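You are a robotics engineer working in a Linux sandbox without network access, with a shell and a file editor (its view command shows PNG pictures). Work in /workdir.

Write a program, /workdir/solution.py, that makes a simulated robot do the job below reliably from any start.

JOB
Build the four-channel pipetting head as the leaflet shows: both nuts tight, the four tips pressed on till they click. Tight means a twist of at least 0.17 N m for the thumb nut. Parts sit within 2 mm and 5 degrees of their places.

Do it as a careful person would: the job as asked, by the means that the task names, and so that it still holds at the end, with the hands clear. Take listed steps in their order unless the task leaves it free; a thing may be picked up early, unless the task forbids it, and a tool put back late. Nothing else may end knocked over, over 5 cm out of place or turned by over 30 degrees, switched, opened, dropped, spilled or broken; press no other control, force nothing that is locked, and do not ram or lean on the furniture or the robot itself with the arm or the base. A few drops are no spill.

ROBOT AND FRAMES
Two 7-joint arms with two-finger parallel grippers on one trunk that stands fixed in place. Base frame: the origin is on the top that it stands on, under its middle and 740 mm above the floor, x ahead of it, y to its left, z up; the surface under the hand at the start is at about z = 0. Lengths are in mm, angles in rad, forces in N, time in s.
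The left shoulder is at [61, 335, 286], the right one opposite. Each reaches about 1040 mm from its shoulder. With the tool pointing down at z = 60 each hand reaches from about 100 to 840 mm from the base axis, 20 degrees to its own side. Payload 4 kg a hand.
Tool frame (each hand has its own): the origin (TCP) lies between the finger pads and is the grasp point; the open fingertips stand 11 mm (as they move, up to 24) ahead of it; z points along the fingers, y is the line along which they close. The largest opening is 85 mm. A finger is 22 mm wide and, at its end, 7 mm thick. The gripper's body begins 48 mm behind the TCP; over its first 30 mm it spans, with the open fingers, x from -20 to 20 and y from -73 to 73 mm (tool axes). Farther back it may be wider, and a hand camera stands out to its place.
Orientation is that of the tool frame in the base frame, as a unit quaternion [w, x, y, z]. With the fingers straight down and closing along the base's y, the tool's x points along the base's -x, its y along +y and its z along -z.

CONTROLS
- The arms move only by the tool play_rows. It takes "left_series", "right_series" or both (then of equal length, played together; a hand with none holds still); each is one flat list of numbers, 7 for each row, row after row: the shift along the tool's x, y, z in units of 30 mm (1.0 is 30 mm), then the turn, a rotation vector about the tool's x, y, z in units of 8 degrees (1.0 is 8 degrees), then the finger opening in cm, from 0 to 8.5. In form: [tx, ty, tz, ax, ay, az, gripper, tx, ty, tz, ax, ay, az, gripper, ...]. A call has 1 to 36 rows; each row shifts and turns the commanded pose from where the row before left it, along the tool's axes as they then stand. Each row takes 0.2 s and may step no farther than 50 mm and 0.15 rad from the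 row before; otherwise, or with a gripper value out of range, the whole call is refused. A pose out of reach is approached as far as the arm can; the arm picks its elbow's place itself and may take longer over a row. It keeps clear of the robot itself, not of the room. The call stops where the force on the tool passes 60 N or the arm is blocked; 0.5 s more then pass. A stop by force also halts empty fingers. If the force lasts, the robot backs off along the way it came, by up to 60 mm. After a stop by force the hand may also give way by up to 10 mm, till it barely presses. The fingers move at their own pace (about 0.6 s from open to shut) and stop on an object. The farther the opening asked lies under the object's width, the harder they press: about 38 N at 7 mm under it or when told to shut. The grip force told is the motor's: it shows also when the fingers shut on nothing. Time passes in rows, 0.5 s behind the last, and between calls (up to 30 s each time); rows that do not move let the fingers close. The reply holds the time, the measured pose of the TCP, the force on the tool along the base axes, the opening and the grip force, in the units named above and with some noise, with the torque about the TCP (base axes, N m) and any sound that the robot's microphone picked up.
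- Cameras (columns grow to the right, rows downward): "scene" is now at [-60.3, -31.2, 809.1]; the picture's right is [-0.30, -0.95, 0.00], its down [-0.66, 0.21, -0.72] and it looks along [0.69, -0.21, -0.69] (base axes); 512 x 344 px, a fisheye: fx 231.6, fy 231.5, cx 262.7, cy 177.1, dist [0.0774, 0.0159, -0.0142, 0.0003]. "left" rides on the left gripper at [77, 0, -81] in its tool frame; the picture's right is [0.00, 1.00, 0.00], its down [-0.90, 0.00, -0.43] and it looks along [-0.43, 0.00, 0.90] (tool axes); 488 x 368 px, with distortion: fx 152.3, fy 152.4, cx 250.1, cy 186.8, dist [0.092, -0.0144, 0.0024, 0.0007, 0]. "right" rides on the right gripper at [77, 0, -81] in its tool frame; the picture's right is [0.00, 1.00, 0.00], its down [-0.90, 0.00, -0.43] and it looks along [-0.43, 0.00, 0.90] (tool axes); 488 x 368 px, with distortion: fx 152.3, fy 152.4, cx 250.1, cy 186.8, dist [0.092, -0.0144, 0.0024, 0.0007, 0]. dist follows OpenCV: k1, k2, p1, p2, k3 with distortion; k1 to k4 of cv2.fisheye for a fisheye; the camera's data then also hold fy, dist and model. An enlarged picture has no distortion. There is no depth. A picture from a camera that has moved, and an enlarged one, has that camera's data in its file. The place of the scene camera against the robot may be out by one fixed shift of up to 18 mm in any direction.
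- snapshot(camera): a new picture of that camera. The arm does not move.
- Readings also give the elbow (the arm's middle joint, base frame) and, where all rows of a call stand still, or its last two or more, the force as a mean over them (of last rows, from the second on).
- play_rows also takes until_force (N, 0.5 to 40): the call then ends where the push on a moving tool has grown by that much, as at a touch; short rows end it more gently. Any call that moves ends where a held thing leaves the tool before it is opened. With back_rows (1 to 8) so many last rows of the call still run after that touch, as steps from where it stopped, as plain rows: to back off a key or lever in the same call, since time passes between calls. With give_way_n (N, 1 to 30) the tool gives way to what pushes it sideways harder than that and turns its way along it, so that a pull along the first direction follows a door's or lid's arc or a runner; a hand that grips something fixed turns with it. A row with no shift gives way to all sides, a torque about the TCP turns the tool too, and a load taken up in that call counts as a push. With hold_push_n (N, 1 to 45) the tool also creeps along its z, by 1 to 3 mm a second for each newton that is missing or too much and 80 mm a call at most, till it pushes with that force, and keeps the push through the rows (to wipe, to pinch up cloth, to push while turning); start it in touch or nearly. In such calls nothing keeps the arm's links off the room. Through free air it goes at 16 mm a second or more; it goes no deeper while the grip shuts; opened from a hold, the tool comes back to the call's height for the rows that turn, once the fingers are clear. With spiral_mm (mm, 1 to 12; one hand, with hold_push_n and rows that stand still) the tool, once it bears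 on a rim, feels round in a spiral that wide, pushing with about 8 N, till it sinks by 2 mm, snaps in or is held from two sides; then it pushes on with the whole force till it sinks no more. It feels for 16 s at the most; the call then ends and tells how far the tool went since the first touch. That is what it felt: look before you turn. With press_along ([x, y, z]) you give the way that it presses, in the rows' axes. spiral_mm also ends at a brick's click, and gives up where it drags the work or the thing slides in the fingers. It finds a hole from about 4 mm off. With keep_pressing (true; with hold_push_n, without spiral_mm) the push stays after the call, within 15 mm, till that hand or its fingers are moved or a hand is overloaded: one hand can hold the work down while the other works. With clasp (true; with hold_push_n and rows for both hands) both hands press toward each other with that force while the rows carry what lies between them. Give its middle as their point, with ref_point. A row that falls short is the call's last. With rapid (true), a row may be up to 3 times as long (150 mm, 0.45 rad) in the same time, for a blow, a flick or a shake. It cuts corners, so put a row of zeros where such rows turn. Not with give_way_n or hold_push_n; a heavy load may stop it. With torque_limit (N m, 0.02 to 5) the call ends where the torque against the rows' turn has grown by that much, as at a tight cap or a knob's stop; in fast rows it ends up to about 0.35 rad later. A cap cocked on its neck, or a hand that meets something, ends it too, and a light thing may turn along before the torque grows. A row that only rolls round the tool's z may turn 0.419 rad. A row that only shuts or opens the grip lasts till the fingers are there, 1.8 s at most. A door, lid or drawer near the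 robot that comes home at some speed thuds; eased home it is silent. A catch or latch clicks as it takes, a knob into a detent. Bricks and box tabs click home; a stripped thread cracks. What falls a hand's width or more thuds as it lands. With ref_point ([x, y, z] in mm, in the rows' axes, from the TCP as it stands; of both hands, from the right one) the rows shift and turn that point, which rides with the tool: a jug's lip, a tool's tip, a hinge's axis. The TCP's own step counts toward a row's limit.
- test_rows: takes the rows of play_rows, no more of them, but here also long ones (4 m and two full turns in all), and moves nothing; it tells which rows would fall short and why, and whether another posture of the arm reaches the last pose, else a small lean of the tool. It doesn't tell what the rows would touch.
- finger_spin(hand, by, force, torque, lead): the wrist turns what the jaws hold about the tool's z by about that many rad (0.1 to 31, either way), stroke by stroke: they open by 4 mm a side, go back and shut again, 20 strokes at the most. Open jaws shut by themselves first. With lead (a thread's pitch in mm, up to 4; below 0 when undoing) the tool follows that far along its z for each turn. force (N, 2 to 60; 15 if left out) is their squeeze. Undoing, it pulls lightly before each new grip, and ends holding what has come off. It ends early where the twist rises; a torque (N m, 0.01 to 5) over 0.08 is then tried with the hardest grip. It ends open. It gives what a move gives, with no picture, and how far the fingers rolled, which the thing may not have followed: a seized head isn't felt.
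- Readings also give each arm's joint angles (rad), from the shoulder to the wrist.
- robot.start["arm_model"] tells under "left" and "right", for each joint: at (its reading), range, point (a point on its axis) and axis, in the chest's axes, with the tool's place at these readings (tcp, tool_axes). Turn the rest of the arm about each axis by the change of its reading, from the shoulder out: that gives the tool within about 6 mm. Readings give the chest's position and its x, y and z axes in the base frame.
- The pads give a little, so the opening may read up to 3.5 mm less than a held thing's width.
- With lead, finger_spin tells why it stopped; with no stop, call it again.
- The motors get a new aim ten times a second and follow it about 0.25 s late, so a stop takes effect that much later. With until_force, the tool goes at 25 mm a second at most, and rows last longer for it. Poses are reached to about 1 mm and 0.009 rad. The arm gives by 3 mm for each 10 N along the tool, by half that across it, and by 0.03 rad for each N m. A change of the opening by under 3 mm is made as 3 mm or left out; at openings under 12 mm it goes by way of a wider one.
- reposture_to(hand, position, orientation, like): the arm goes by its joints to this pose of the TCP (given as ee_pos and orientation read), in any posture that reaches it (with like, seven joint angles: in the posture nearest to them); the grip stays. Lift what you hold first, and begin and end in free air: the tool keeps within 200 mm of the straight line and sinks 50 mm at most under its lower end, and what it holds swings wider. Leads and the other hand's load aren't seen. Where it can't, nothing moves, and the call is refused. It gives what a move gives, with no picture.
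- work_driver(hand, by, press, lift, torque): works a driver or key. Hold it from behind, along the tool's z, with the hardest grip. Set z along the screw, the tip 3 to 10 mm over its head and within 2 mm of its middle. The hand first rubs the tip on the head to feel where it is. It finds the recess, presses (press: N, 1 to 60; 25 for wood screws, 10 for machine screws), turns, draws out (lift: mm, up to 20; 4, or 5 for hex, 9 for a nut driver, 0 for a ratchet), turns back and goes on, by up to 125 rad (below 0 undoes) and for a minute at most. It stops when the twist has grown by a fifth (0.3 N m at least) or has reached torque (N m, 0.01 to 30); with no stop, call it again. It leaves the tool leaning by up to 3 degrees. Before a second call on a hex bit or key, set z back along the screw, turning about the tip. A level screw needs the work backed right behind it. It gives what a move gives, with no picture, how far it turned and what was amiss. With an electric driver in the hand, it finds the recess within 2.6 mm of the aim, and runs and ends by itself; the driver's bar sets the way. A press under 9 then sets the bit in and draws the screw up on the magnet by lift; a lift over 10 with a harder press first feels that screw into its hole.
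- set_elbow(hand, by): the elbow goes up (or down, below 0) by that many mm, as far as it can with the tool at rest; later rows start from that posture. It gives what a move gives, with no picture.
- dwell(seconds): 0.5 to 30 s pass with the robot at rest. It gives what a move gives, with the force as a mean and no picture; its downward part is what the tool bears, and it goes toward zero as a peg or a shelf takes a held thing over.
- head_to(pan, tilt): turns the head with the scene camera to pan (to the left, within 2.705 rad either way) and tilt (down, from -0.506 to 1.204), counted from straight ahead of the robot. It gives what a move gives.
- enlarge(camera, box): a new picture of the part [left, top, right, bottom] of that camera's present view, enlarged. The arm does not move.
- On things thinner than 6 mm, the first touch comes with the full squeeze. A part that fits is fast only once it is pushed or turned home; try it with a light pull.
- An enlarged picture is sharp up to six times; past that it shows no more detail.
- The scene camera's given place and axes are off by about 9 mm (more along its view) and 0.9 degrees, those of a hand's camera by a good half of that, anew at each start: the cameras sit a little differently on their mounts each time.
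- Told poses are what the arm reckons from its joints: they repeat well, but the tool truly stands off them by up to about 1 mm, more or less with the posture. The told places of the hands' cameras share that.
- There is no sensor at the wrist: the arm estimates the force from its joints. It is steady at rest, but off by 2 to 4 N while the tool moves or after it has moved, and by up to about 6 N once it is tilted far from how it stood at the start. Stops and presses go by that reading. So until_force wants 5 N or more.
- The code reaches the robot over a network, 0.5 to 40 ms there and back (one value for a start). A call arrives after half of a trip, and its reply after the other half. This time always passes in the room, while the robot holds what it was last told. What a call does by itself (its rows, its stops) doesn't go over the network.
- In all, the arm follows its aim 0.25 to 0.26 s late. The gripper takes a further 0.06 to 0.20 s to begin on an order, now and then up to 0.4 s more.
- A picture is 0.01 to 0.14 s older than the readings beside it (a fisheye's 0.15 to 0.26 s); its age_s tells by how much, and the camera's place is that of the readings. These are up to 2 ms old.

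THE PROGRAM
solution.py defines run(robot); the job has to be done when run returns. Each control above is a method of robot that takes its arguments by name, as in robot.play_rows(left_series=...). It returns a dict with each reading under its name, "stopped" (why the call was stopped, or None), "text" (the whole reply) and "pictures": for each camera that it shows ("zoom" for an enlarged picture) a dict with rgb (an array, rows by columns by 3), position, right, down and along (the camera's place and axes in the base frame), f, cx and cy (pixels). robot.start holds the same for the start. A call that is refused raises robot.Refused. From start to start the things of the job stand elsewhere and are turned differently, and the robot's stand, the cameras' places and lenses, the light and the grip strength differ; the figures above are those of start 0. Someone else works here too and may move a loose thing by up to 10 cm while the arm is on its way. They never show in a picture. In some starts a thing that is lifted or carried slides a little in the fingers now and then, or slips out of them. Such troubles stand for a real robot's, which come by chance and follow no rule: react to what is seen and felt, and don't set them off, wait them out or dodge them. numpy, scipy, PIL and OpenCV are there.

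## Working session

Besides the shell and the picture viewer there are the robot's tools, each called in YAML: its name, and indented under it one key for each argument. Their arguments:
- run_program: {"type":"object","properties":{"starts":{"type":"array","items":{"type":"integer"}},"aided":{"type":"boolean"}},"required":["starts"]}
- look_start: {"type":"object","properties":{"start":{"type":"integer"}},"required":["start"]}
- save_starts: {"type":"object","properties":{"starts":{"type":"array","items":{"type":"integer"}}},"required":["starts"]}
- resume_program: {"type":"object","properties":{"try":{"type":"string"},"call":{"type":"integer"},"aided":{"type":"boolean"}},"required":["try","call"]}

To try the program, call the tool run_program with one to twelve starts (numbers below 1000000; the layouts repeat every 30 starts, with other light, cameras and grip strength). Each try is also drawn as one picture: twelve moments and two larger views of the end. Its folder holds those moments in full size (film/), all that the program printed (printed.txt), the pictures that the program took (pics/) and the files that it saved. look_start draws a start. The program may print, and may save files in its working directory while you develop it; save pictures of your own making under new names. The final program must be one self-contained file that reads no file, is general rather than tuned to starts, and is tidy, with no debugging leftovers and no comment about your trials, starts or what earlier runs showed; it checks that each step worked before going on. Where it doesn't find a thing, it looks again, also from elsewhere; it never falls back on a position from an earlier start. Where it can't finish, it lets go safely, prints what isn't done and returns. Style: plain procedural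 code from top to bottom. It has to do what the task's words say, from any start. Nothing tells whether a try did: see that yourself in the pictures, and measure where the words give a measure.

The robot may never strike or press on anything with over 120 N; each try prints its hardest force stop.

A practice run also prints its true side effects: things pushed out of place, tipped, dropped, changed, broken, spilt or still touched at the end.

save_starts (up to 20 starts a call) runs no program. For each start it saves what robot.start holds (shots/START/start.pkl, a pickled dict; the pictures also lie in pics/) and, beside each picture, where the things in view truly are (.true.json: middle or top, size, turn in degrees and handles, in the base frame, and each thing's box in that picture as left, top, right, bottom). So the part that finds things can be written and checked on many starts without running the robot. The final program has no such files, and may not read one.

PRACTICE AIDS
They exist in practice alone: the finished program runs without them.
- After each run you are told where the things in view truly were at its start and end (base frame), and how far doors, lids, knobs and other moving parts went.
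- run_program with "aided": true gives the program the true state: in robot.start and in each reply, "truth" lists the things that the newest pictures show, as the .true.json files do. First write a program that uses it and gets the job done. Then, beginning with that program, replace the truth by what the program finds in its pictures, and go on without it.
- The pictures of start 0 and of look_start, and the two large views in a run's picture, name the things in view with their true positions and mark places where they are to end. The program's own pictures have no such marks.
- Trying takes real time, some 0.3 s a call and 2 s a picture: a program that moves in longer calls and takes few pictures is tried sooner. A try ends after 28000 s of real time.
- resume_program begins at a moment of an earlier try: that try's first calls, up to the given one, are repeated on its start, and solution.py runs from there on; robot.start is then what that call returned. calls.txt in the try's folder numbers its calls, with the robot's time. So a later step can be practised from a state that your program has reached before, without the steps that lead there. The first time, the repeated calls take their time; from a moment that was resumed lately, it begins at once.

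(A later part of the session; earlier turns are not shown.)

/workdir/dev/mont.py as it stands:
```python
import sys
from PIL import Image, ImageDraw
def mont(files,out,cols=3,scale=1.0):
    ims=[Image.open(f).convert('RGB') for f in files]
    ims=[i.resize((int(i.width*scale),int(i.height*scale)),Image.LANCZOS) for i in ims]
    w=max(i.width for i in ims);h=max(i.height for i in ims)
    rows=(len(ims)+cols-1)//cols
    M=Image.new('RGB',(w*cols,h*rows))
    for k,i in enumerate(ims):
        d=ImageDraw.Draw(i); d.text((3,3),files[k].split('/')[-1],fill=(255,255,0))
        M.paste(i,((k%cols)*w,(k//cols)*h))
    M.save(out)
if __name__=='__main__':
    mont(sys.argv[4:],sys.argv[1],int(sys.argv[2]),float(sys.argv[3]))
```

```bash
cd /workdir && for s in 33 35; do echo == $s; awk '/tightened/{n++} n>=2' runs/022_start$s/log.txt | cut -c1-175 | grep -v "reposture\|locate"; done
```

```text
== 33
1033.0 c406 tightened [ 329.52 -123.46  128.  ] 
1040.0 c413 grasp tip left hold [ 0.   0.  46.2] lean -0.00 tilt 0.00 roll -0.97 strain 0.56
1045.5 c415   feel 9  off [0.54 0.23 0.1 ] F [0.1, -0.8, -0.1] 
1053.8 c420   held 1 0.40 0.39 d [ 0.86  0.12 -0.65] dlean 0.005 open 10.9 TRUE d=[ 0.32 -0.64 -0.4 ] tilt 0 053_held.jpg
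1057.4 c422   feel 9  off [ 0.51 -0.46  4.3 ] F [-0.4, 1.3, 8.1] foot 133.5
1057.4 c423     play_rows stopped: None heard: snap
1059.9 c423   feel 22  off [ 0.41 -0.86  9.7 ] F [-2.5, 1.9, 17.2] foot 124.9
1064.0 c426 seat tip 0.48 [ 0.98 -0.05 -0.01] TRUE d=[-1.01  0.04  0.  ] tilt 1 054_seat.jpg real 1975
1071.5 c433 grasp tip left hold [ 0.   0.  46.2] lean -0.00 tilt 0.00 roll -0.42 strain 0.27
1077.0 c435   feel 9  off [0.43 0.24 0.3 ] F [1.3, -0.4, 0.8] 
1084.7 c440   held 1 0.28 0.29 d [ 6.34 -0.04 12.08] dlean 0.181 open 11.2 TRUE d=[0.39 0.05 0.2 ] tilt 1 056_held.jpg
1088.2 c442   feel 9  off [ 0.81 -1.    4.2 ] F [-0.2, 1.4, 5.9] foot 133.4
1088.2 c443     play_rows stopped: None heard: snap
1090.7 c443   feel 22  off [ 0.61 -1.1  10.5 ] F [-2.4, 3.3, 20.9] foot 125.7
1094.8 c446 seat tip 0.46 [ 0.79 -0.31  0.08] TRUE d=[-1.12  1.04  0.  ] tilt 3 057_seat.jpg real 2049
1102.6 c453 grasp tip left hold [-8.41 -0.   49.14] lean -0.25 tilt 0.25 roll -0.45 strain 0.11
1108.2 c455   feel 9  off [0.06 0.13 0.4 ] F [0.2, 1.6, -0.3] 
1116.2 c460   held 1 0.25 0.32 d [ 2.37 -0.    8.37] dlean 0.062 open 10.9 TRUE d=[ -0.91 -25.47  25.41] tilt 3 059_held.jpg
1118.9 c463   held 2 0.23 0.24 d [0.09 0.   1.04] dlean 0.007 open 10.9 TRUE d=[-40.61 -25.17  55.91] tilt 3 060_held.jpg
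1125.0 c466   feel 9  off [ 0.01 -0.68  3.9 ] F [-0.9, 1.8, 8.2] foot 133.1
1125.0 c467     play_rows stopped: None heard: snap
1127.6 c467   feel 22  off [ 0.41 -3.08 10.2 ] F [-2.3, 2.0, 19.3] foot 125.4
1131.6 c470 seat tip 0.37 [ 0.1  -1.43  0.03] TRUE d=[ -1.22 -25.96   0.  ] tilt 3 061_seat.jpg real 2142
1139.5 c477 grasp tip left hold [-8.41  0.   49.14] lean -0.25 tilt 0.25 roll -0.13 strain 0.38
1145.0 c479   feel 9  off [0.15 0.07 0.5 ] F [0.1, 1.1, 0.6] 
1153.3 c484   held 1 0.29 0.32 d [4.03 0.03 6.54] dlean 0.110 open 10.9 TRUE d=[ -1.22 -52.51  25.77] tilt 3 063_held.jpg
1157.1 c486   feel 9 touch off [ 0.61 -0.4   4.5 ] F [0.0, 0.6, 3.8] foot 133.7
1157.1 c487     play_rows stopped: None heard: snap
1159.6 c487   feel 22  off [ 0.1 -1.3  7.8] F [-1.7, 3.2, 13.8] foot 127.5
1164.2 c490 seat tip 0.41 [1.08 0.08 0.05] TRUE d=[ -1.33 -52.96   0.  ] tilt 2 064_seat.jpg real 2219
1164.2 c490 PRINT The pipetting head is built.
== 35
1047.7 c424 tightened [330.81 -22.53 125.86] 
1047.7 c425     set_elbow left 1049.5 [ 0.61  0.47 -0.45  1.67  0.24  1.05  2.21] [330.1, -22.7, 200.0]
1067.4 c434 grasp tip right hold [ 0.   0.  46.2] lean -0.00 tilt 0.00 roll 1.13 strain 0.45
1072.9 c436   feel 9  off [ 0.27 -0.23  0.4 ] F [2.0, -2.7, 1.4] 
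1081.3 c441   held 1 0.58 0.54 d [ 0.7  -0.21 -0.56] dlean 0.016 open 11.2 TRUE d=[-71.1  241.11 141.9 ] tilt 0 055_held.jpg
1084.8 c443   feel 9  off [0.34 0.43 4.1 ] F [0.3, -3.2, 8.1] foot 133.3
1084.8 c444     play_rows stopped: None heard: snap
1087.3 c444   feel 22  off [ 0.34  0.43 12.1 ] F [-1.3, -7.5, 22.8] foot 127.3
1091.4 c447 seat tip 0.69 [0.11 0.33 0.12] TRUE d=[-71.14 241.48 116.  ] tilt 0 056_seat.jpg real 2111
1107.4 c456 grasp tip left hold [ 0.   0.  46.2] lean -0.00 tilt 0.00 roll -0.72 strain 0.01
1112.9 c458   feel 9  off [1.1  0.52 0.1 ] F [0.1, -0.4, 1.2] 
1120.7 c463   held 1 0.21 0.27 d [ 3.89  0.49 12.27] dlean 0.101 open 11.2 TRUE d=[-0.19  1.16 -0.8 ] tilt 2 058_held.jpg
1124.2 c465   feel 9  off [1.02 0.09 3.9 ] F [0.6, 1.4, 9.3] foot 133.1
1124.2 c466     play_rows stopped: None heard: snap
1126.7 c466   feel 22  off [ 0.72 -0.21 10.1 ] F [-3.5, 2.2, 23.9] foot 125.3
1131.0 c469 seat tip 0.48 [0.78 0.08 0.  ] TRUE d=[-0.31 -0.04  0.  ] tilt 0 059_seat.jpg real 2193
1146.4 c478 grasp tip right hold [ 0.   0.  46.2] lean -0.00 tilt 0.00 roll 0.66 strain 0.54
1151.8 c480   feel 9  off [-0.75 -1.31 -0.2 ] F [2.1, -1.8, 2.7] 
1159.9 c485   held 1 0.54 0.56 d [ 8.35 -0.41  9.77] dlean 0.248 open 10.9 TRUE d=[ -1.12 -28.89  24.59] tilt 0 061_held.jpg
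1163.7 c487   feel 9 touch off [0.33 0.45 4.3 ] F [1.2, -2.9, 2.3] foot 133.5
1163.7 c488     play_rows stopped: None heard: snap
1166.2 c488   feel 22  off [-0.1 -0.4  8. ] F [-0.7, -5.8, 17.3] foot 127.5
1170.2 c491 seat tip 0.72 [ 0.17  0.53 -0.01] TRUE d=[  0.05 -27.52  -0.  ] tilt 0 062_seat.jpg real 2282
1185.3 c500 grasp tip left hold [ 0.   0.  46.2] lean -0.00 tilt 0.00 roll 1.20 strain 0.00
1190.7 c502   feel 9  off [ 0.79 -0.36  0.4 ] F [1.7, -1.0, 3.6] 
1200.5 c507   held 1 0.26 0.31 d [-0.1   0.45  2.73] dlean -0.001 open 11.2 TRUE d=[0.29 1.99 0.4 ] tilt 1 064_held.jpg
1204.4 c509   feel 9 touch off [-0.17 -0.37  3.9 ] F [1.6, -1.6, 2.5] foot 133.1
1204.4 c510     play_rows stopped: None heard: snap
1206.9 c510   feel 22  off [ 0.6 -0.6  8.3] F [-1.2, 2.5, 18.9] foot 127.4
1211.0 c513 seat tip 0.44 [-0.73 -0.    0.01] TRUE d=[0.35 2.97 0.  ] tilt 5 065_seat.jpg real 2377
1211.0 c513 PRINT The pipetting head is built.
```

View /workdir/runs/022_start33/film.png

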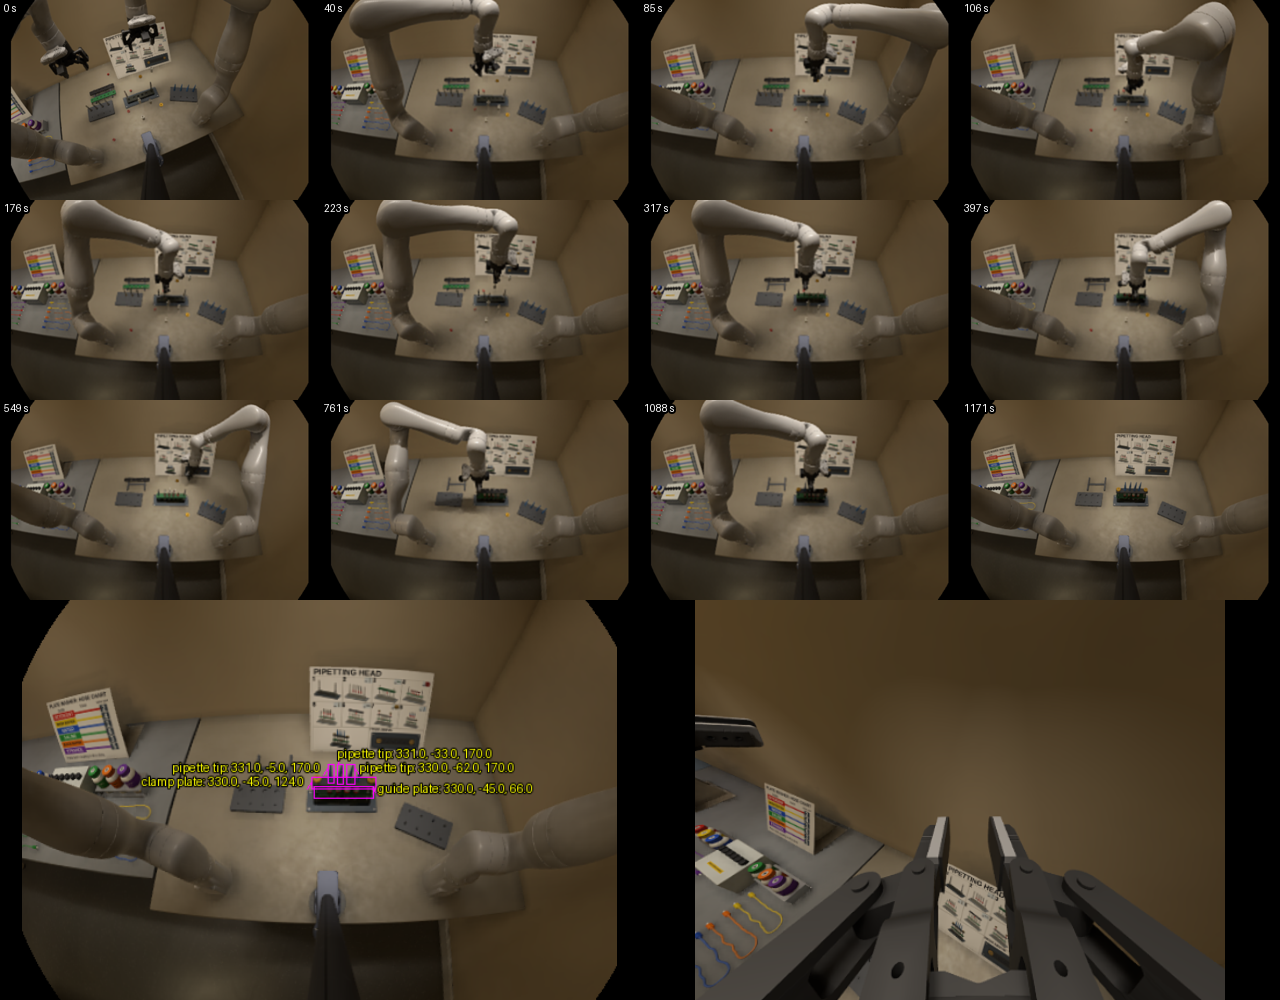

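```bash
cd /workdir && for s in 33 34 35 40; do echo == $s; awk '/tightened/{n++} n>=2' runs/022_start$s/log.txt | grep "locate" | cut -c1-150; done; echo; awk '/tightened/{n++} n>=2' runs/022_start34/log.txt | grep -v "locate\|reposture\|snap" | cut -c1-150; python3 dev/mont.py pics/m.png 2 0.8 runs/022_start35/dbg/063_loc.jpg runs/022_start35/dbg/064_held.jpg runs/022_start35/dbg/065_seat.jpg runs/022_start33/dbg/061_seat.jpg
```

```text
== 33
1040.0 c412 locate tip left 0.54 [ 273.76 -306.33   12.  ] tilt 0.00 moved [-0.29 -0.6   0.  ] TRUE d=[-0.24 -0.33  0.  ] tilt 0 052_loc.jpg
1071.5 c432 locate tip left 0.52 [ 291.77 -268.14   12.  ] tilt 0.00 moved [-0.08  0.28 -0.  ] TRUE d=[-0.23 -0.14 -0.  ] tilt 0 055_loc.jpg
1102.6 c452 locate tip left 0.55 [ 255.33 -344.24   12.  ] tilt 0.00 moved [-0.27 -1.02  0.  ] TRUE d=[ -75.67 -311.24 -116.  ] tilt 3 058_loc.jpg
1139.5 c476 locate tip left 0.44 [ 236.93 -382.34   12.  ] tilt 0.00 moved [-0.4   0.08  0.  ] TRUE d=[ -94.07 -349.34 -116.  ] tilt 3 062_loc.jpg
== 34
1108.2 c450 locate tip left 0.60 [ 303.32 -214.44   12.  ] tilt 0.00 moved [-1.15  1.27 -0.  ] TRUE d=[-0.68 -0.44  0.  ] tilt 0 059_loc.jpg
1157.8 c476 locate tip right 0.60 [ 311.07 -296.32   17.79] tilt 0.00 moved [2.14 2.1  5.79] TRUE d=[  3.07 -40.32   5.79] tilt 0 062_loc.jpg
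1202.8 c502 locate tip left 0.63 [ 306.76 -255.56   12.  ] tilt 0.00 moved [-0.65 -0.34 -0.  ] TRUE d=[-1.24  0.44  0.  ] tilt 0 066_loc.jpg
1246.2 c528 locate tip right 0.63 [ 314.52 -339.74   12.  ] tilt 0.00 moved [-1.46  0.02  0.  ] TRUE d=[  34.52 -280.74 -116.  ] tilt 2 070_loc.jpg
== 35
1067.4 c433 locate tip right 0.62 [ 387.63 -229.77   12.  ] tilt 0.00 moved [ 0.03 -0.58  0.  ] TRUE d=[ -6.37 -41.77   0.  ] tilt 0 054_loc.jpg
1107.4 c455 locate tip left 0.64 [ 394.3  -187.22   12.  ] tilt 0.00 moved [1.51 0.97 0.  ] TRUE d=[0.3  0.78 0.  ] tilt 0 057_loc.jpg
1146.4 c477 locate tip right 0.63 [ 380.85 -271.79   12.  ] tilt 0.00 moved [-2.37 -1.41 -0.  ] TRUE d=[ -20.15 -125.79   -0.  ] tilt 0 060_loc.jpg
1185.3 c499 locate tip left 0.66 [ 399.61 -146.34   12.  ] tilt 0.00 moved [-1.36  0.05  0.  ] TRUE d=[-1.39 -0.34  0.  ] tilt 0 063_loc.jpg
== 40
1156.6 c479 locate tip right 0.57 [ 341.72 -406.29   12.  ] tilt 0.00 moved [-0.25 -1.04  0.  ] TRUE d=[ -7.28 -85.29   0.  ] tilt 0 062_loc.jpg
1193.4 c499 locate tip right 0.57 [ 348.53 -320.34   17.39] tilt 0.00 moved [1.07 2.53 5.39] TRUE d=[-0.47  0.66  5.39] tilt 0 065_loc.jpg
1229.8 c523 locate tip right 0.60 [ 345.37 -362.61   15.78] tilt 0.00 moved [-0.77 -0.72  3.78] TRUE d=[ -6.63 -83.61   3.78] tilt 0 069_loc.jpg
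1341.3 c611 locate tip right 0.59 [ 351.11 -280.52   12.  ] tilt 0.00 moved [ 0.46 -3.34  0.  ] TRUE d=[-0.89 -1.52  0.  ] tilt 0 080_loc.jpg
1378.4 c631 locate tip right 0.50 [ 478.89 -522.33    0.  ] tilt 0.00 moved [-1.04 -1.97 -0.03] TRUE d=[ 146.89 -416.33 -128.  ] tilt 4 083_loc.jpg

1098.7 c443 tightened [ 279.68 -122.36  126.71] 
1098.7 c446     set_elbow left 1100.9 [ 0.92  0.55 -0.3   1.48  0.15  1.12  2.36] [278.6, -121.1, 204.4]
1108.2 c451 grasp tip left hold [ 0.   0.  46.2] lean -0.00 tilt 0.00 roll -0.73 strain 0.00
1113.8 c453   feel 9  off [0.48 0.24 0.6 ] F [1.4, 1.2, 0.8] 
1126.0 c458   held 1 0.27 0.32 d [4.81 0.4  9.31] dlean 0.126 open 11.2 TRUE d=[-0.68 -0.6  -0.4 ] tilt 1 060_held.jpg
1129.6 c460   feel 9  off [ 0.51 -0.76  3.9 ] F [-0.5, 3.5, 8.2] foot 133.1
1132.6 c461   feel 22  off [ 0.31 -0.86  7.1 ] F [-2.7, 4.0, 15.6] foot 122.3
1136.7 c464 seat tip 0.47 [0.39 0.51 0.11] TRUE d=[-1.41  0.14 -0.  ] tilt 0 061_seat.jpg real 2119
1157.8 c477 grasp tip right hold [ 0.   0.  46.2] lean -0.00 tilt 0.00 roll 1.52 strain 0.87
1163.8 c479   feel 9  off [ 1.13 -0.08 -0.79] F [0.6, 1.0, -0.3] 
1171.9 c484   held 1 0.30 0.42 d [-1.16  0.25  4.11] dlean -0.016 open 10.8 TRUE d=[  1.13 -26.91  25.39] tilt 0 063_held.jpg
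1174.0 c487   held 2 0.28 0.42 d [-1.19  0.19  4.14] dlean -0.049 open 10.8 TRUE d=[ 40.63 -34.83  55.19] tilt 0 064_held.jpg
1176.2 c488   SLID [-1.19  0.    4.14] -0.049
1179.9 c490   feel 9 touch off [0.35 0.52 5.96] F [2.1, 0.4, -0.4] foot 135.2
1182.4 c491   feel 22  off [0.  1.4 6.7] F [1.3, 0.7, 13.1] foot 127.9
1186.6 c494 seat tip 0.49 [ 0.57 -0.43 -0.04] TRUE d=[  0.03 -27.2   -0.  ] tilt 0 065_seat.jpg real 2223
1202.8 c503 grasp tip left hold [ 0.   0.  46.2] lean -0.00 tilt 0.00 roll 0.08 strain 0.21
1208.4 c505   feel 9  off [ 0.54 -0.14  0.5 ] F [-0.8, 1.0, -0.3] 
1216.2 c510   held 1 0.24 0.35 d [ 4.59  0.26 11.31] dlean 0.125 open 11.2 TRUE d=[-1.29  0.39 -0.5 ] tilt 1 067_held.jpg
1218.3 c513   held 2 0.28 0.33 d [10.99  0.19  3.83] dlean 0.287 open 11.2 TRUE d=[-0.39  0.29 -0.3 ] tilt 1 068_held.jpg
1224.3 c516   feel 9 touch off [ 0.31 -0.66  4.3 ] F [0.2, 1.4, 1.8] foot 133.5
1226.8 c517   feel 22  off [ 0.  -0.8  8. ] F [-1.9, 3.3, 15.4] foot 127.5
1231.0 c520 seat tip 0.50 [-0.3   0.09  0.11] TRUE d=[-0.91  1.14 -0.  ] tilt 2 069_seat.jpg real 2329
1246.2 c529 grasp tip right hold [ 0.   0.  46.2] lean -0.00 tilt 0.00 roll 0.13 strain 0.94
1251.6 c531   feel 9  off [ 0.88 -0.16  0.4 ] F [1.1, 1.2, -1.5] 
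1260.3 c536   held 1 0.35 0.32 d [-9.53  0.18 -3.29] dlean -0.296 open 11.2 TRUE d=[  0.46 -25.73  25.8 ] tilt 2 071_held.jpg
1263.9 c538   feel 9  off [0.92 0.36 4.  ] F [-0.2, 0.1, 6.7] foot 133.2
1266.5 c539   feel 22  off [0.52 0.86 6.6 ] F [-2.7, -1.0, 13.8] foot 121.8
1270.6 c542 seat tip 0.43 [ 0.56 -0.04  0.01] TRUE d=[ -0.07 -26.2   -0.  ] tilt 2 072_seat.jpg real 2416
1270.6 c542 PRINT The pipetting head is built.
```

View /workdir/pics/m.png

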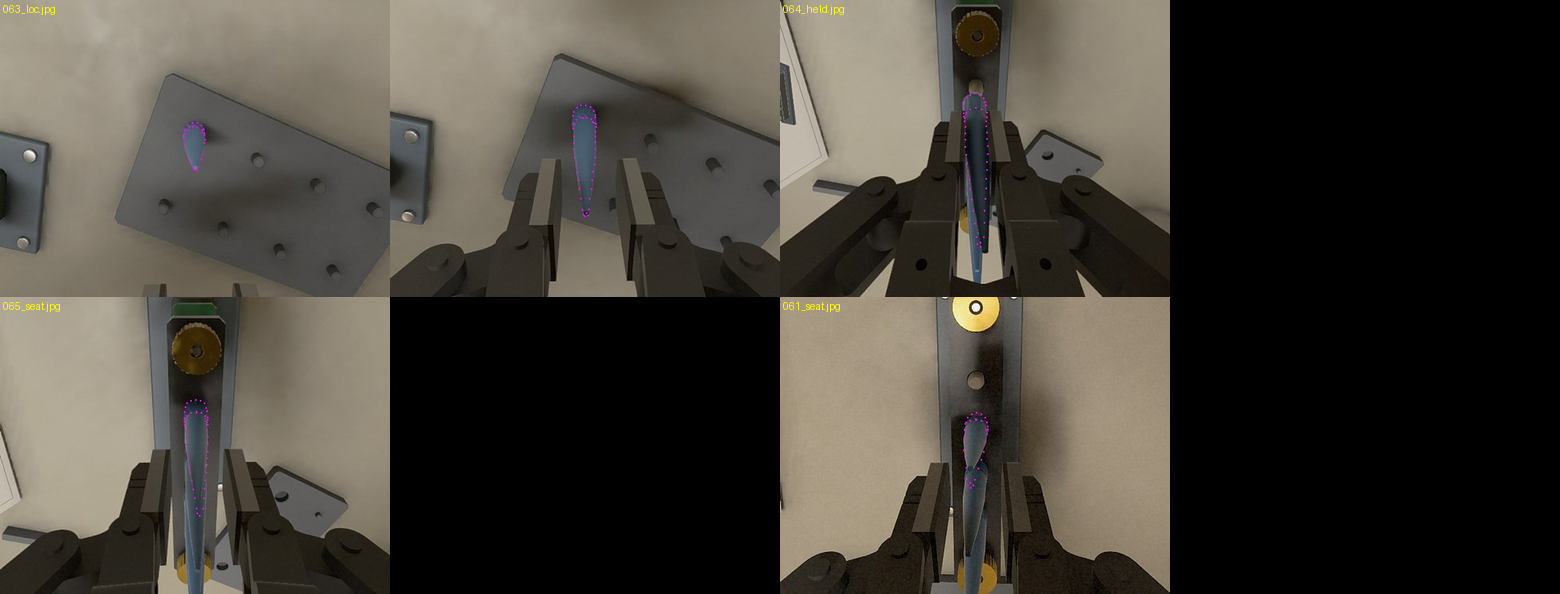

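```bash
cd /workdir && cat > dev/lg.sh <<'EOF'
#!/bin/bash
# lg.sh run from to
awk -v a=$2 -v b=$3 '$1+0>=a && $1+0<=b' runs/$1/log.txt | grep -v reposture | cut -c1-${4:-190}
EOF
chmod +x dev/lg.sh; dev/lg.sh 022_start30 322 386; echo; dev/lg.sh 022_start32 420 500 | grep -v "test_rows" ; grep -c test_rows runs/022_start32/log.txt; echo; dev/lg.sh 022_start37 335 427 | head -32
```

```text
 322.6 c185 seat ring 0.41 [-0.09 -0.02  0.25] TRUE d=[ 0.34  0.46 -0.5 ] tilt 0 021_seat.jpg real 621
 328.0 c191 locate ring left 0.79 [447.38 -58.54   0.  ] tilt 0.00 moved [0.37 0.24 0.  ] TRUE d=[ 0.38  0.46 -0.5 ] tilt 0 022_loc.jpg
 328.0 c192 grasp ring left hold [ 0.   0.  25.5] lean -0.00 tilt 0.00 roll -0.78 strain 0.00
 332.4 c194   feel 9  off [-0.08  0.64  0.7 ] F [1.1, 2.7, -2.6] 
 339.3 c199   held 1 0.53 0.79 d [ 0.97  0.12 -2.84] dlean 0.014 open 16.1 TRUE d=[ 0.33  0.09 -1.4 ] tilt 0 023_held.jpg
 341.4 c202   held 2 0.52 0.79 d [ 1.07  0.11 -2.98] dlean 0.014 open 16.1 TRUE d=[ 0.33  0.19 -2.  ] tilt 0 024_held.jpg
 343.5 c203   SLID [ 1.07  0.   -2.98] 0.014
 349.4 c205   feel 9 touch off [-0.09  0.47  4.26] F [0.1, 0.0, -0.4] foot 71.8
 353.0 c208 seat ring 0.38 [-0.14  0.1   0.34] TRUE d=[ 0.29 -0.54 -0.5 ] tilt 0 025_seat.jpg real 671
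 371.8 c216 locate ring right 0.74 [160.03 266.45   0.  ] tilt 0.00 moved [-1.37  0.3   0.  ] TRUE d=[-0.97  0.45 -0.5 ] tilt 0 026_loc.jpg
 371.8 c217 grasp ring right hold [ 0.   0.  25.5] lean -0.00 tilt 0.00 roll -1.21 strain 0.00
 379.1 c219   feel 9  off [ 0.17 -0.05  0.  ] F [1.0, 1.5, -0.4] 
 382.3 c221 PRINT Trying again: the seal ring cannot be put there as it is held.
 384.6 c222 PRINT Trying again: the seal ring cannot be put there as it is held.

 420.2 c235   held 1 0.71 0.70 d [ 0.85  0.13 -0.9 ] dlean 0.012 open 15.7 TRUE d=[-0.19  0.26 -0.6 ] tilt 0 035_held.jpg
 425.9 c237   feel 9  off [0.34 0.42 2.5 ] F [-1.6, -0.5, 9.4] foot 70.0
 430.0 c240 seat ring 0.48 [ 0.37 -0.39  0.24] TRUE d=[-0.34  0.18 -0.5 ] tilt 0 036_seat.jpg real 793
 445.3 c248 locate ring left 0.74 [ 225.73 -118.31    0.  ] tilt 0.00 moved [-0.08  0.83  0.  ] TRUE d=[-0.27  0.69 -0.5 ] tilt 0 037_loc.jpg
 445.3 c249 grasp ring left hold [ 0.   0.  25.5] lean -0.00 tilt 0.00 roll 0.23 strain 0.00
 449.6 c251   feel 9  off [ 0.47 -0.49  0.5 ] F [1.6, -1.5, 0.2] 
 456.2 c256   held 1 0.61 0.65 d [ 1.18  0.22 -1.34] dlean 0.009 open 16.0 TRUE d=[-0.38  0.69 -0.7 ] tilt 0 038_held.jpg
 462.0 c258   feel 9  off [ 0.09 -0.48  2.3 ] F [0.5, -1.3, 3.4] foot 69.8
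 465.6 c261 seat ring 0.31 [-0.28 -0.64  0.18] TRUE d=[-0.09  0.74 -0.5 ] tilt 0 039_seat.jpg real 850
 483.2 c269   MOVEFAIL right at [129.9  15.3 139.7] goal [127.81  20.97 145.04] [-0.01  0.    0.  ] [ 0.95  0.68 -0.39  1.66  0.01  1.28 -0.54] ["right joints allow a turn about the tool's z
 483.2 c269 PRINT Trying again: the right hand did not get to [128.  21. 145.] (out of reach).
 489.3 c275 locate ring right 0.81 [68.15 39.5   0.  ] tilt 0.00 moved [-0.32  0.09  0.  ] TRUE d=[-0.85 -0.5  -0.5 ] tilt 0 040_loc.jpg
 489.3 c276 grasp ring right hold [ 9.16  0.   26.15] lean 0.50 tilt 0.50 roll -0.34 strain 0.00
 494.5 c278   feel 9  off [-0.03  0.62  0.96] F [1.8, -0.1, 1.5] 
 497.5 c280 PRINT Trying again: the seal ring cannot be put there as it is held.
 499.2 c281 PRINT Trying again: the seal ring cannot be put there as it is held.
0

 335.1 c202 seat ring 0.27 [ 0.19 -0.28  0.18] TRUE d=[-0.04 -0.05 -0.5 ] tilt 0 024_seat.jpg real 677
 335.1 c203     test_rows left hand would fall short: row 16, 17, 18, 19, 20 (row 16: the arm would meet the other arm; short by 45.0 mm and 0.0 rad; another posture of the arm reaches the l
 355.6 c212 locate ring right 0.82 [ 95.82 206.6    0.  ] tilt 0.00 moved [0.59 0.09 0.  ] TRUE d=[-1.18 -0.4  -0.5 ] tilt 0 025_loc.jpg
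 355.6 c213 grasp ring right hold [ 0.   0.  25.5] lean -0.00 tilt 0.00 roll -1.70 strain 0.00
 361.2 c215   feel 9  off [ 0.78 -0.3   0.4 ] F [-0.8, -0.1, 1.4] 
 364.7 c217 PRINT Trying again: the seal ring cannot be put there as it is held.
 372.0 c221   held 1 0.59 0.60 d [ 0.31  0.03 -0.39] dlean 0.003 open 15.5 TRUE d=[-1.07  0.19  0.3 ] tilt 0 026_held.jpg
 375.2 c223   feel 8  off [ 0.33 -0.46  0.7 ] F [0.3, -0.9, 1.5] foot -0.0
 378.8 c226 seat ring 0.70 [ 0.16 -0.1   0.11] TRUE d=[-0.57  0.09 -0.48] tilt 0 027_seat.jpg real 739
 378.8 c226 set_down ring [205.44 254.08   0.02] 0.00
 384.6 c232 locate ring right 0.77 [206.11 253.91   0.  ] tilt 0.00 moved [ 0.68 -0.18 -0.02] TRUE d=[ 0.11 -0.09 -0.5 ] tilt 0 028_loc.jpg
 384.6 c233 grasp ring right hold [ 0.   0.  25.5] lean -0.00 tilt 0.00 roll -1.52 strain 0.00
 388.9 c235   feel 9  off [-0.11 -0.01  0.9 ] F [0.1, -0.5, 0.0] 
 399.6 c240   held 1 0.64 0.64 d [-0.3   0.05 -0.55] dlean 0.004 open 15.5 TRUE d=[-0.3   0.24 -0.6 ] tilt 0 029_held.jpg
 405.7 c242   feel 9 touch off [ 0.52 -0.25  2.3 ] F [-0.5, -0.5, 2.6] foot 69.8
 409.3 c245 seat ring 0.37 [0.63 0.05 0.09] TRUE d=[-0.32 -0.76 -0.5 ] tilt 0 030_seat.jpg real 795
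 416.5 c248     test_rows left hand would fall short: row 17, 18, 19, 20, 21 (row 17: the arm would meet the other arm; short by 44.0 mm and 0.0 rad; another posture of the arm reaches the l
 426.9 c253 PRINT Trying again: the left hand has no free way to [ 127. -229.   71.].
 426.9 c253 PRINT Trying again: the left hand has no free way to [331. 142. 380.].
 426.9 c253 PRINT Trying again: the left hand has no free way to [331. 142. 380.].
 426.9 c253 PRINT Trying again: the left hand has no free way to [331. 142. 380.].
 426.9 c253 PRINT Trying again: the left hand has no free way to [331. 142. 380.].
 426.9 c253 PRINT Trying again: the left hand has no free way to [331. 142. 380.].
 426.9 c253 PRINT Trying again: the left hand has no free way to [331. 142. 380.].
 426.9 c253 PRINT Trying again: the left hand has no free way to [331. 142. 380.].
 426.9 c253 PRINT Trying again: the left hand has no free way to [331. 142. 380.].
 426.9 c253 PRINT Trying again: the left hand has no free way to [331. 142. 380.].
 426.9 c253 PRINT Trying again: the left hand has no free way to [331. 142. 380.].
 426.9 c253 PRINT Trying again: the left hand has no free way to [331. 142. 380.].
 426.9 c253 PRINT Stopped: a seal ring could not be fitted. Not done: seal ring, cylinder, cylinder, cylinder, cylinder, clamp plate, thumb nut, thumb nut, tip, tip, tip, tip
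```

```bash
cd /workdir && for s in 31 33 34 35 36 38 40; do echo == $s; grep -E "finger_spin|set_elbow|tightened" runs/022_start$s/log.txt | cut -c1-210 | sed 's/the twist at the wrist rose to the torque asked for/TORQUE/'; done | head -70; cat dev/off.py
```

```text
== 31
  68.3 c39     set_elbow left 71.2 [ 0.71  0.41 -0.15  1.97  0.09  0.76  1.97] [319.0, 46.2, 135.8]
  98.5 c48     set_elbow right 101.2 [ 0.68  0.43 -0.43  1.51  0.18  1.24  1.89] [318.7, 46.6, 259.9]
 188.3 c99     set_elbow right 190.2 [ 1.02  0.53 -0.37  1.85  0.26  0.81 -0.35] [179.2, 76.2, 123.8]
 531.9 c307     set_elbow left 539.2 [-0.5   1.19 -0.1   1.32 -0.85  1.36  2.52] [581.1, 308.7, 45.4]
 546.9 c310     set_elbow left 549.0 [ 0.48  0.58  0.38  1.65 -0.24  0.95 -1.59] [525.6, 217.3, 144.7]
 612.6 c345     set_elbow left 614.8 [-0.8   1.25 -0.05  1.11 -0.65  1.64  2.58] [506.6, 494.1, 49.8]
 668.8 c377     set_elbow right 671.1 [ 0.64  0.54 -0.38  1.78  0.26  0.87  0.43] [329.3, 15.7, 137.7]
 864.5 c497     finger_spin left 927.9 [-0.28  0.73 -1.42  2.06  0.83  1.11  2.52] [329.7, 132.5, 159.8] fingers rolled: 16.005 strokes: 6
 927.9 c498     finger_spin left 998.1 [-0.29  0.76 -1.45  2.08  0.87  1.13  2.8 ] [329.8, 132.5, 156.4] fingers rolled: 16.005 strokes: 6
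 998.1 c499     finger_spin stopped: TORQUE
 998.1 c499     finger_spin left 1036.4 [-0.16  0.49 -1.07  2.08  0.57  0.88  1.69] [330.2, 132.9, 154.4] fingers rolled: 5.515 strokes: 4
1036.4 c500     finger_spin left 1045.0 [-0.3   0.77 -1.45  2.08  0.87  1.12  2.85] [329.4, 133.8, 155.2] fingers rolled: 1.501 strokes: 2
1048.5 c503 tightened [331.09 132.03 126.71] 
1048.5 c515     set_elbow left 1051.7 [-0.35  0.6  -1.44  2.    0.67  1.13  3.05] [329.1, 134.1, 199.8]
1057.0 c520     set_elbow left 1058.2 [-0.22  1.28 -2.25  1.93  1.02  2.05  3.06] [344.4, 174.7, 252.4]
1062.4 c525     set_elbow left 1063.6 [-0.21  1.28 -2.25  1.93  1.01  2.05  3.06] [343.5, 174.8, 252.3]
1067.7 c530     set_elbow left 1068.9 [-0.21  1.28 -2.25  1.93  1.01  2.05  3.06] [343.5, 174.8, 252.3]
1073.0 c535     set_elbow left 1074.3 [-0.21  1.28 -2.25  1.93  1.01  2.05  3.06] [342.6, 174.6, 252.1]
1078.4 c540     set_elbow left 1079.6 [-0.21  1.28 -2.25  1.93  1.01  2.05  3.06] [341.9, 174.8, 252.6]
1083.7 c545     set_elbow left 1084.9 [-0.21  1.28 -2.25  1.93  1.01  2.05  3.06] [340.8, 174.9, 252.6]
1089.0 c550     set_elbow left 1090.2 [-0.21  1.28 -2.25  1.93  1.01  2.05  3.06] [340.9, 174.9, 252.6]
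1094.3 c555     set_elbow left 1095.5 [-0.21  1.27 -2.26  1.94  1.    2.05  3.06] [339.5, 175.8, 253.5]
1099.7 c560     set_elbow left 1100.8 [-0.21  1.27 -2.26  1.94  1.    2.05  3.06] [338.6, 175.6, 253.6]
1105.0 c565     set_elbow left 1106.2 [-0.21  1.27 -2.26  1.94  1.    2.05  3.06] [338.6, 175.6, 253.6]
1110.3 c570     set_elbow left 1111.5 [-0.21  1.27 -2.26  1.95  1.    2.05  3.06] [337.7, 175.9, 253.6]
1115.6 c575     set_elbow left 1116.4 [-0.21  1.27 -2.26  1.95  1.    2.05  3.06] [336.7, 175.9, 254.6]
== 33
  66.3 c37     set_elbow left 68.5 [ 0.73  0.59 -0.31  1.68  0.22  0.91  1.85] [334.7, -47.9, 135.1]
  95.7 c46     set_elbow right 98.8 [ 0.83  0.25  0.05  1.73 -0.02  1.17  2.07] [334.2, -47.9, 260.5]
 111.8 c53     set_elbow right 114.4 [ 1.19  0.45  0.54  1.96 -0.31  0.81 -1.72] [334.3, -48.7, 134.9]
 399.2 c228     set_elbow right 401.6 [ 0.56  0.41 -0.29  1.96  0.16  0.79  0.64] [330.6, -58.8, 141.5]
 629.1 c370     finger_spin left 690.6 [ 0.11  0.7  -1.16  1.85  0.74  1.11  2.71] [329.9, 32.1, 160.2] fingers rolled: 16.005 strokes: 6
 690.6 c371     finger_spin left 760.7 [ 0.07  0.78 -1.28  1.86  0.85  1.18  2.91] [329.8, 32.4, 158.3] fingers rolled: 16.005 strokes: 6
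 760.7 c372     finger_spin stopped: TORQUE
 760.7 c372     finger_spin left 798.8 [ 0.2   0.61 -0.97  1.86  0.61  1.01  1.95] [330.1, 32.0, 157.4] fingers rolled: 5.794 strokes: 4
 798.8 c373     finger_spin stopped: TORQUE
 798.8 c373     finger_spin left 810.3 [ 0.18  0.61 -0.99  1.86  0.62  1.01  2.  ] [330.2, 32.1, 157.4] fingers rolled: 0.035 strokes: 2
 813.8 c376 tightened [330.14  32.54 127.57] 
 813.8 c379     set_elbow left 816.4 [ 0.72  0.34 -0.17  1.81  0.09  0.99  2.52] [329.5, 31.9, 202.2]
 848.2 c400     finger_spin left 910.1 [ 0.54  0.86 -0.98  1.41  0.73  1.25  2.89] [329.9, -123.7, 158.9] fingers rolled: 16.005 strokes: 6
 910.1 c401     finger_spin left 979.8 [ 0.52  0.88 -1.02  1.42  0.77  1.26  2.88] [330.1, -123.7, 156.8] fingers rolled: 15.708 strokes: 6
 979.8 c402     finger_spin stopped: TORQUE
 979.8 c402     finger_spin left 1018.3 [ 0.62  0.78 -0.77  1.43  0.56  1.15  1.9 ] [329.3, -123.3, 155.9] fingers rolled: 5.62 strokes: 4
1018.3 c403     finger_spin stopped: TORQUE
1018.3 c403     finger_spin left 1029.5 [ 0.61  0.79 -0.79  1.43  0.58  1.16  1.96] [329.6, -123.3, 155.6] fingers rolled: 0.017 strokes: 2
1033.0 c406 tightened [ 329.52 -123.46  128.  ] 
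== 34
  67.7 c37     set_elbow left 70.1 [ 0.77  0.53 -0.34  1.8   0.23  0.85  1.83] [293.5, -35.8, 135.3]
  95.8 c46     set_elbow right 98.0 [ 0.36  0.27 -0.68  1.76  0.18  1.17  1.86] [293.0, -36.2, 261.0]
 694.5 c407     finger_spin left 756.3 [ 0.1   0.72 -1.31  1.96  0.81  1.12  2.61] [279.1, 32.9, 161.6] fingers rolled: 16.005 strokes: 6
 756.3 c408     finger_spin left 825.5 [ 0.08  0.75 -1.36  1.97  0.84  1.14  2.88] [279.3, 33.4, 162.4] fingers rolled: 16.005 strokes: 6
 825.5 c409     finger_spin stopped: TORQUE
 825.5 c409     finger_spin left 863.8 [ 0.13  0.63 -1.19  1.97  0.71  1.02  1.92] [279.3, 33.2, 161.6] fingers rolled: 5.969 strokes: 4
 863.8 c410     finger_spin stopped: TORQUE
 863.8 c410     finger_spin left 874.8 [ 0.12  0.65 -1.22  1.97  0.73  1.03  2.02] [279.4, 33.1, 161.5] fingers rolled: 0.017 strokes: 2
 878.3 c413 tightened [278.25  33.63 129.71] 
 878.3 c416     set_elbow left 880.4 [ 0.35  0.34 -0.75  1.91  0.28  0.98  2.48] [278.8, 34.1, 206.7]
 914.4 c437     finger_spin left 975.8 [ 0.55  0.84 -1.07  1.52  0.78  1.22  2.81] [279.2, -122.6, 160.0] fingers rolled: 16.005 strokes: 6
 975.8 c438     finger_spin left 1046.0 [ 0.52  0.88 -1.13  1.52  0.81  1.25  2.97] [279.5, -122.1, 159.6] fingers rolled: 15.882 strokes: 6
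1046.0 c439     finger_spin stopped: TORQUE
1046.0 c439     finger_spin left 1083.9 [ 0.62  0.74 -0.84  1.54  0.58  1.1   1.9 ] [279.2, -122.1, 159.6] fingers rolled: 5.62 strokes: 4
1083.9 c440     finger_spin stopped: TORQUE
1083.9 c440     finger_spin left 1095.2 [ 0.61  0.76 -0.87  1.53  0.6   1.12  2.  ] [278.7, -122.1, 159.6] fingers rolled: 0.035 strokes: 2
1098.7 c443 tightened [ 279.68 -122.36  126.71] 
1098.7 c446     set_elbow left 1100.9 [ 0.92  0.55 -0.3   1.48  0.15  1.12  2.36] [278.6, -121.1, 204.4]
== 35
  68.2 c39     set_elbow left 71.0 [ 0.66  0.4  -0.16  1.99  0.1   0.75  1.95] [328.1, 65.3, 135.1]
  98.4 c48     set_elbow right 101.2 [ 0.76  0.46 -0.33  1.44  0.15  1.27  1.92] [327.9, 64.8, 259.3]
 181.9 c95     set_elbow right 183.9 [ 0.85  0.63 -0.24  1.54  0.17  0.99  0.23] [330.4, 97.6, 145.6]
# offline harness
import glob,pickle,sys,time,os
for f in sorted(glob.glob('/workdir/src/*.py')): exec(compile(open(f).read(),f,'exec'))
np.set_printoptions(precision=2,suppress=True,linewidth=200)
def overlay(job,view,items,scale=1.0,gamma=.7):
    im=cv2.resize((255*(view.rgb/255.)**gamma).astype('u1'),None,fx=scale,fy=scale,interpolation=cv2.INTER_CUBIC)
    for kind,pose in items:
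        if kind in ('table','robot','stand'): continue
        P=placed_outline(job,view,kind,pose,4)[0]
        for u,v in (project(job,view,P)+.5)*scale-.5:
            if 0<=u<im.shape[1]-1 and 0<=v<im.shape[0]-1: im[int(v):int(v)+2,int(u):int(u)+2]=(255,0,255)
    return im
def load(n):
    L=pickle.load(open(glob.glob(f'/workdir/runs/01[56]_start{n}/survey.pkl')[0],'rb'))
    job=SimpleNamespace(reading=L['reading'],things=[],correction={c:np.eye(4) for c in ('scene','left','right')},table_colour={},aim={},opening={h:40 for h in HANDS},held=None)
    view=stitch([make_view(t['rgb'],'scene',told_pose(t),t['f'],(t['cx'],t['cy'])) for t in L['tiles']])
    note_table_colour(job,[view])
    add_thing(job,'table',np.eye(4));add_thing(job,'robot',np.eye(4))
    return L,job,view
def undump(path):
    D=pickle.load(open(glob.glob(path)[0],'rb')); job=SimpleNamespace(**D['job'],reading=D['reading'])
    for v in D.get('views',[]): v.light=make_view(v.rgb,v.camera,v.told,v.f,v.centre).light; v.stress=getattr(v,'stress',0.)
    return job,D
```

```bash
cd /workdir && for s in 35 36 38 40; do echo == $s; grep -E "finger_spin|tightened" runs/022_start$s/log.txt | cut -c1-210 | sed 's/the twist at the wrist rose to the torque asked for/TORQUE/' | grep -v "rolled: 1[56]"; done; echo; dev/lg.sh 022_start31 780 1049 | grep -v "finger_spin\|test_rows" | head -20;  dev/lg.sh 022_start31 780 1049 260| grep "test_rows" | head -2; grep -A12 "^37[0-3] \|^49[7-9] \|^500 " runs/022_start31/calls.txt | head -0; ls runs/022_start31 | head
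```

```text
== 35
 775.5 c390     finger_spin stopped: TORQUE
 775.5 c390     finger_spin left 813.8 [-0.17  0.51 -1.11  2.08  0.61  0.9   1.84] [329.2, 133.6, 154.7] fingers rolled: 5.952 strokes: 4
 813.8 c391     finger_spin stopped: TORQUE
 813.8 c391     finger_spin left 825.1 [-0.2   0.54 -1.15  2.08  0.64  0.92  1.97] [329.7, 133.7, 154.6] fingers rolled: 0.017 strokes: 2
 828.5 c394 tightened [328.9  133.46 128.86] 
 995.1 c420     finger_spin stopped: TORQUE
 995.1 c420     finger_spin left 1033.2 [ 0.38  0.65 -0.85  1.73  0.57  1.03  1.83] [330.5, -22.6, 155.3] fingers rolled: 5.62 strokes: 4
1033.2 c421     finger_spin stopped: TORQUE
1033.2 c421     finger_spin left 1044.3 [ 0.37  0.65 -0.87  1.73  0.59  1.03  1.9 ] [330.7, -22.6, 155.2] fingers rolled: 0.035 strokes: 2
1047.7 c424 tightened [330.81 -22.53 125.86] 
== 36
 804.9 c385     finger_spin stopped: TORQUE
 804.9 c385     finger_spin left 843.4 [ 0.51  0.71 -1.03  1.77  0.68  1.06  2.11] [231.0, -66.7, 151.4] fingers rolled: 5.62 strokes: 4
 843.4 c386     finger_spin left 858.3 [ 0.47  0.77 -1.14  1.77  0.77  1.13  2.48] [231.1, -66.3, 151.3] fingers rolled: 1.501 strokes: 2
 861.7 c389 tightened [230.8  -66.59 128.  ] TRUE d=[0.8  0.41 1.  ] tilt 0
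== 38
 796.8 c394     finger_spin stopped: TORQUE
 796.8 c394     finger_spin left 835.1 [-0.    0.52 -1.18  2.09  0.64  0.92  1.98] [280.1, 83.2, 158.8] fingers rolled: 5.969 strokes: 4
 835.1 c395     finger_spin left 843.1 [-0.08  0.92 -1.62  2.09  0.99  1.3   3.06] [279.8, 83.4, 158.6] fingers rolled: 1.501 strokes: 2
 846.6 c398 tightened [280.58  83.65 128.86] 
== 40
 859.8 c437     finger_spin stopped: TORQUE
 859.8 c437     finger_spin left 897.8 [ 0.31  0.66 -0.92  1.74  0.58  1.03  1.95] [330.5, -16.7, 155.8] fingers rolled: 5.62 strokes: 4
 897.8 c438     finger_spin stopped: TORQUE
 897.8 c438     finger_spin left 909.1 [ 0.3   0.68 -0.95  1.74  0.61  1.05  2.06] [330.5, -16.8, 155.5] fingers rolled: 0.035 strokes: 2
 912.5 c441 tightened [329.94 -17.04 128.43] 
1079.9 c467     finger_spin stopped: TORQUE
1079.9 c467     finger_spin left 1126.8 [ 0.93  0.76 -0.28  1.24  0.21  1.16  0.34] [330.2, -172.5, 157.4] fingers rolled: 6.51 strokes: 5
1126.8 c468     finger_spin stopped: TORQUE
1126.8 c468     finger_spin left 1137.9 [ 0.93  0.76 -0.28  1.24  0.21  1.16  0.36] [330.2, -172.7, 157.4] fingers rolled: 0.035 strokes: 2
1141.3 c471 tightened [ 330.02 -173.04  129.29] 

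 784.4 c447   held 1 0.39 0.40 d [-0.42  0.05  0.3 ] dlean -0.016 open 15.6 TRUE d=[-0.43  0.9  -0.45] tilt 0 059_held.jpg
 789.6 c449   feel 9  off [0.3  0.31 2.4 ] F [-1.5, -0.3, 6.2] foot 78.9
 793.7 c452 seat cylinder 0.64 [0.22 0.52 0.07] TRUE d=[-0.7   0.03 -0.35] tilt 0 060_seat.jpg real 1493
 807.9 c460 locate clamp left 0.74 [449.59 275.22  14.  ] tilt 0.00 moved [-0.09  1.08  0.  ] TRUE d=[0.59 0.22 0.  ] tilt 0 061_loc.jpg
 807.9 c461 grasp clamp left hold [ 0.   0.  22.4] lean -0.00 tilt 0.00 roll 1.26 strain 0.35
 812.1 c463   feel 9  off [ 1.11 -0.62  1.2 ] F [0.0, 1.2, -1.1] 
 824.7 c469   held 1 0.69 0.71 d [-0.54 -0.33 -0.26] dlean 0.003 open 30.0 TRUE d=[ 0.08 -0.85 -1.  ] tilt 0 062_held.jpg
 829.1 c471   feel 9  off [0.06 0.21 1.8 ] F [-0.7, 0.6, 0.4] foot 119.3
 832.7 c474 seat clamp 0.58 [ 0.31  0.61 -0.34] TRUE d=[ 0.64 -0.97  0.  ] tilt 0 063_seat.jpg real 1570
 838.6 c480 locate nut left 0.63 [498.69 -77.03   0.  ] tilt 0.00 moved [-0.46 -2.03  0.  ]  064_loc.jpg
 838.6 c481 grasp nut left hold [ 0.    0.   24.74] lean -0.00 tilt 0.00 roll -0.82 strain 0.00
 843.2 c483   feel 9  off [0.01 0.53 0.86] F [0.0, 0.6, -1.6] 
 851.7 c488   held 1 0.47 0.53 d [-0.97 -0.02  0.23] dlean 0.021 open 23.6  065_held.jpg
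 855.5 c490   feel 9 touch off [-0.7   0.64  2.2 ] F [-1.0, 0.2, -0.2] foot 133.0
 859.1 c493 seat nut 0.62 [-0.51  1.46 -0.26]  066_seat.jpg real 1617
 864.5 c496   feel 9  off [0.41 0.37 0.7 ] F [-0.5, 1.8, -0.5] 
1048.5 c503 tightened [331.09 132.03 126.71] 
1048.5 c515     set_elbow left 1051.7 [-0.35  0.6  -1.44  2.    0.67  1.13  3.05] [329.1, 134.1, 199.8]
1048.5 c504     test_rows left hand would fall short: row 12, 13, 14, 15, 16, 23, 24 (row 12: joint 6, 7 at its end (1 is at the shoulder); short by 18.0 mm and 0.087 rad; another posture of the arm reaches the last pose)
1048.5 c505     test_rows left hand would fall short: row 5, 6, 7, 8, 9, 10, 11, 12, 13, 14, 15, 16, 17, 18, 19, 20 (row 5: joint 6, 7 at its end (1 is at the shoulder); short by 6.0 mm and 0.14 rad; another posture of the arm reaches the last pose)
calls.txt
dbg
film
film.png
log.txt
pics
printed.txt
solution.py
```

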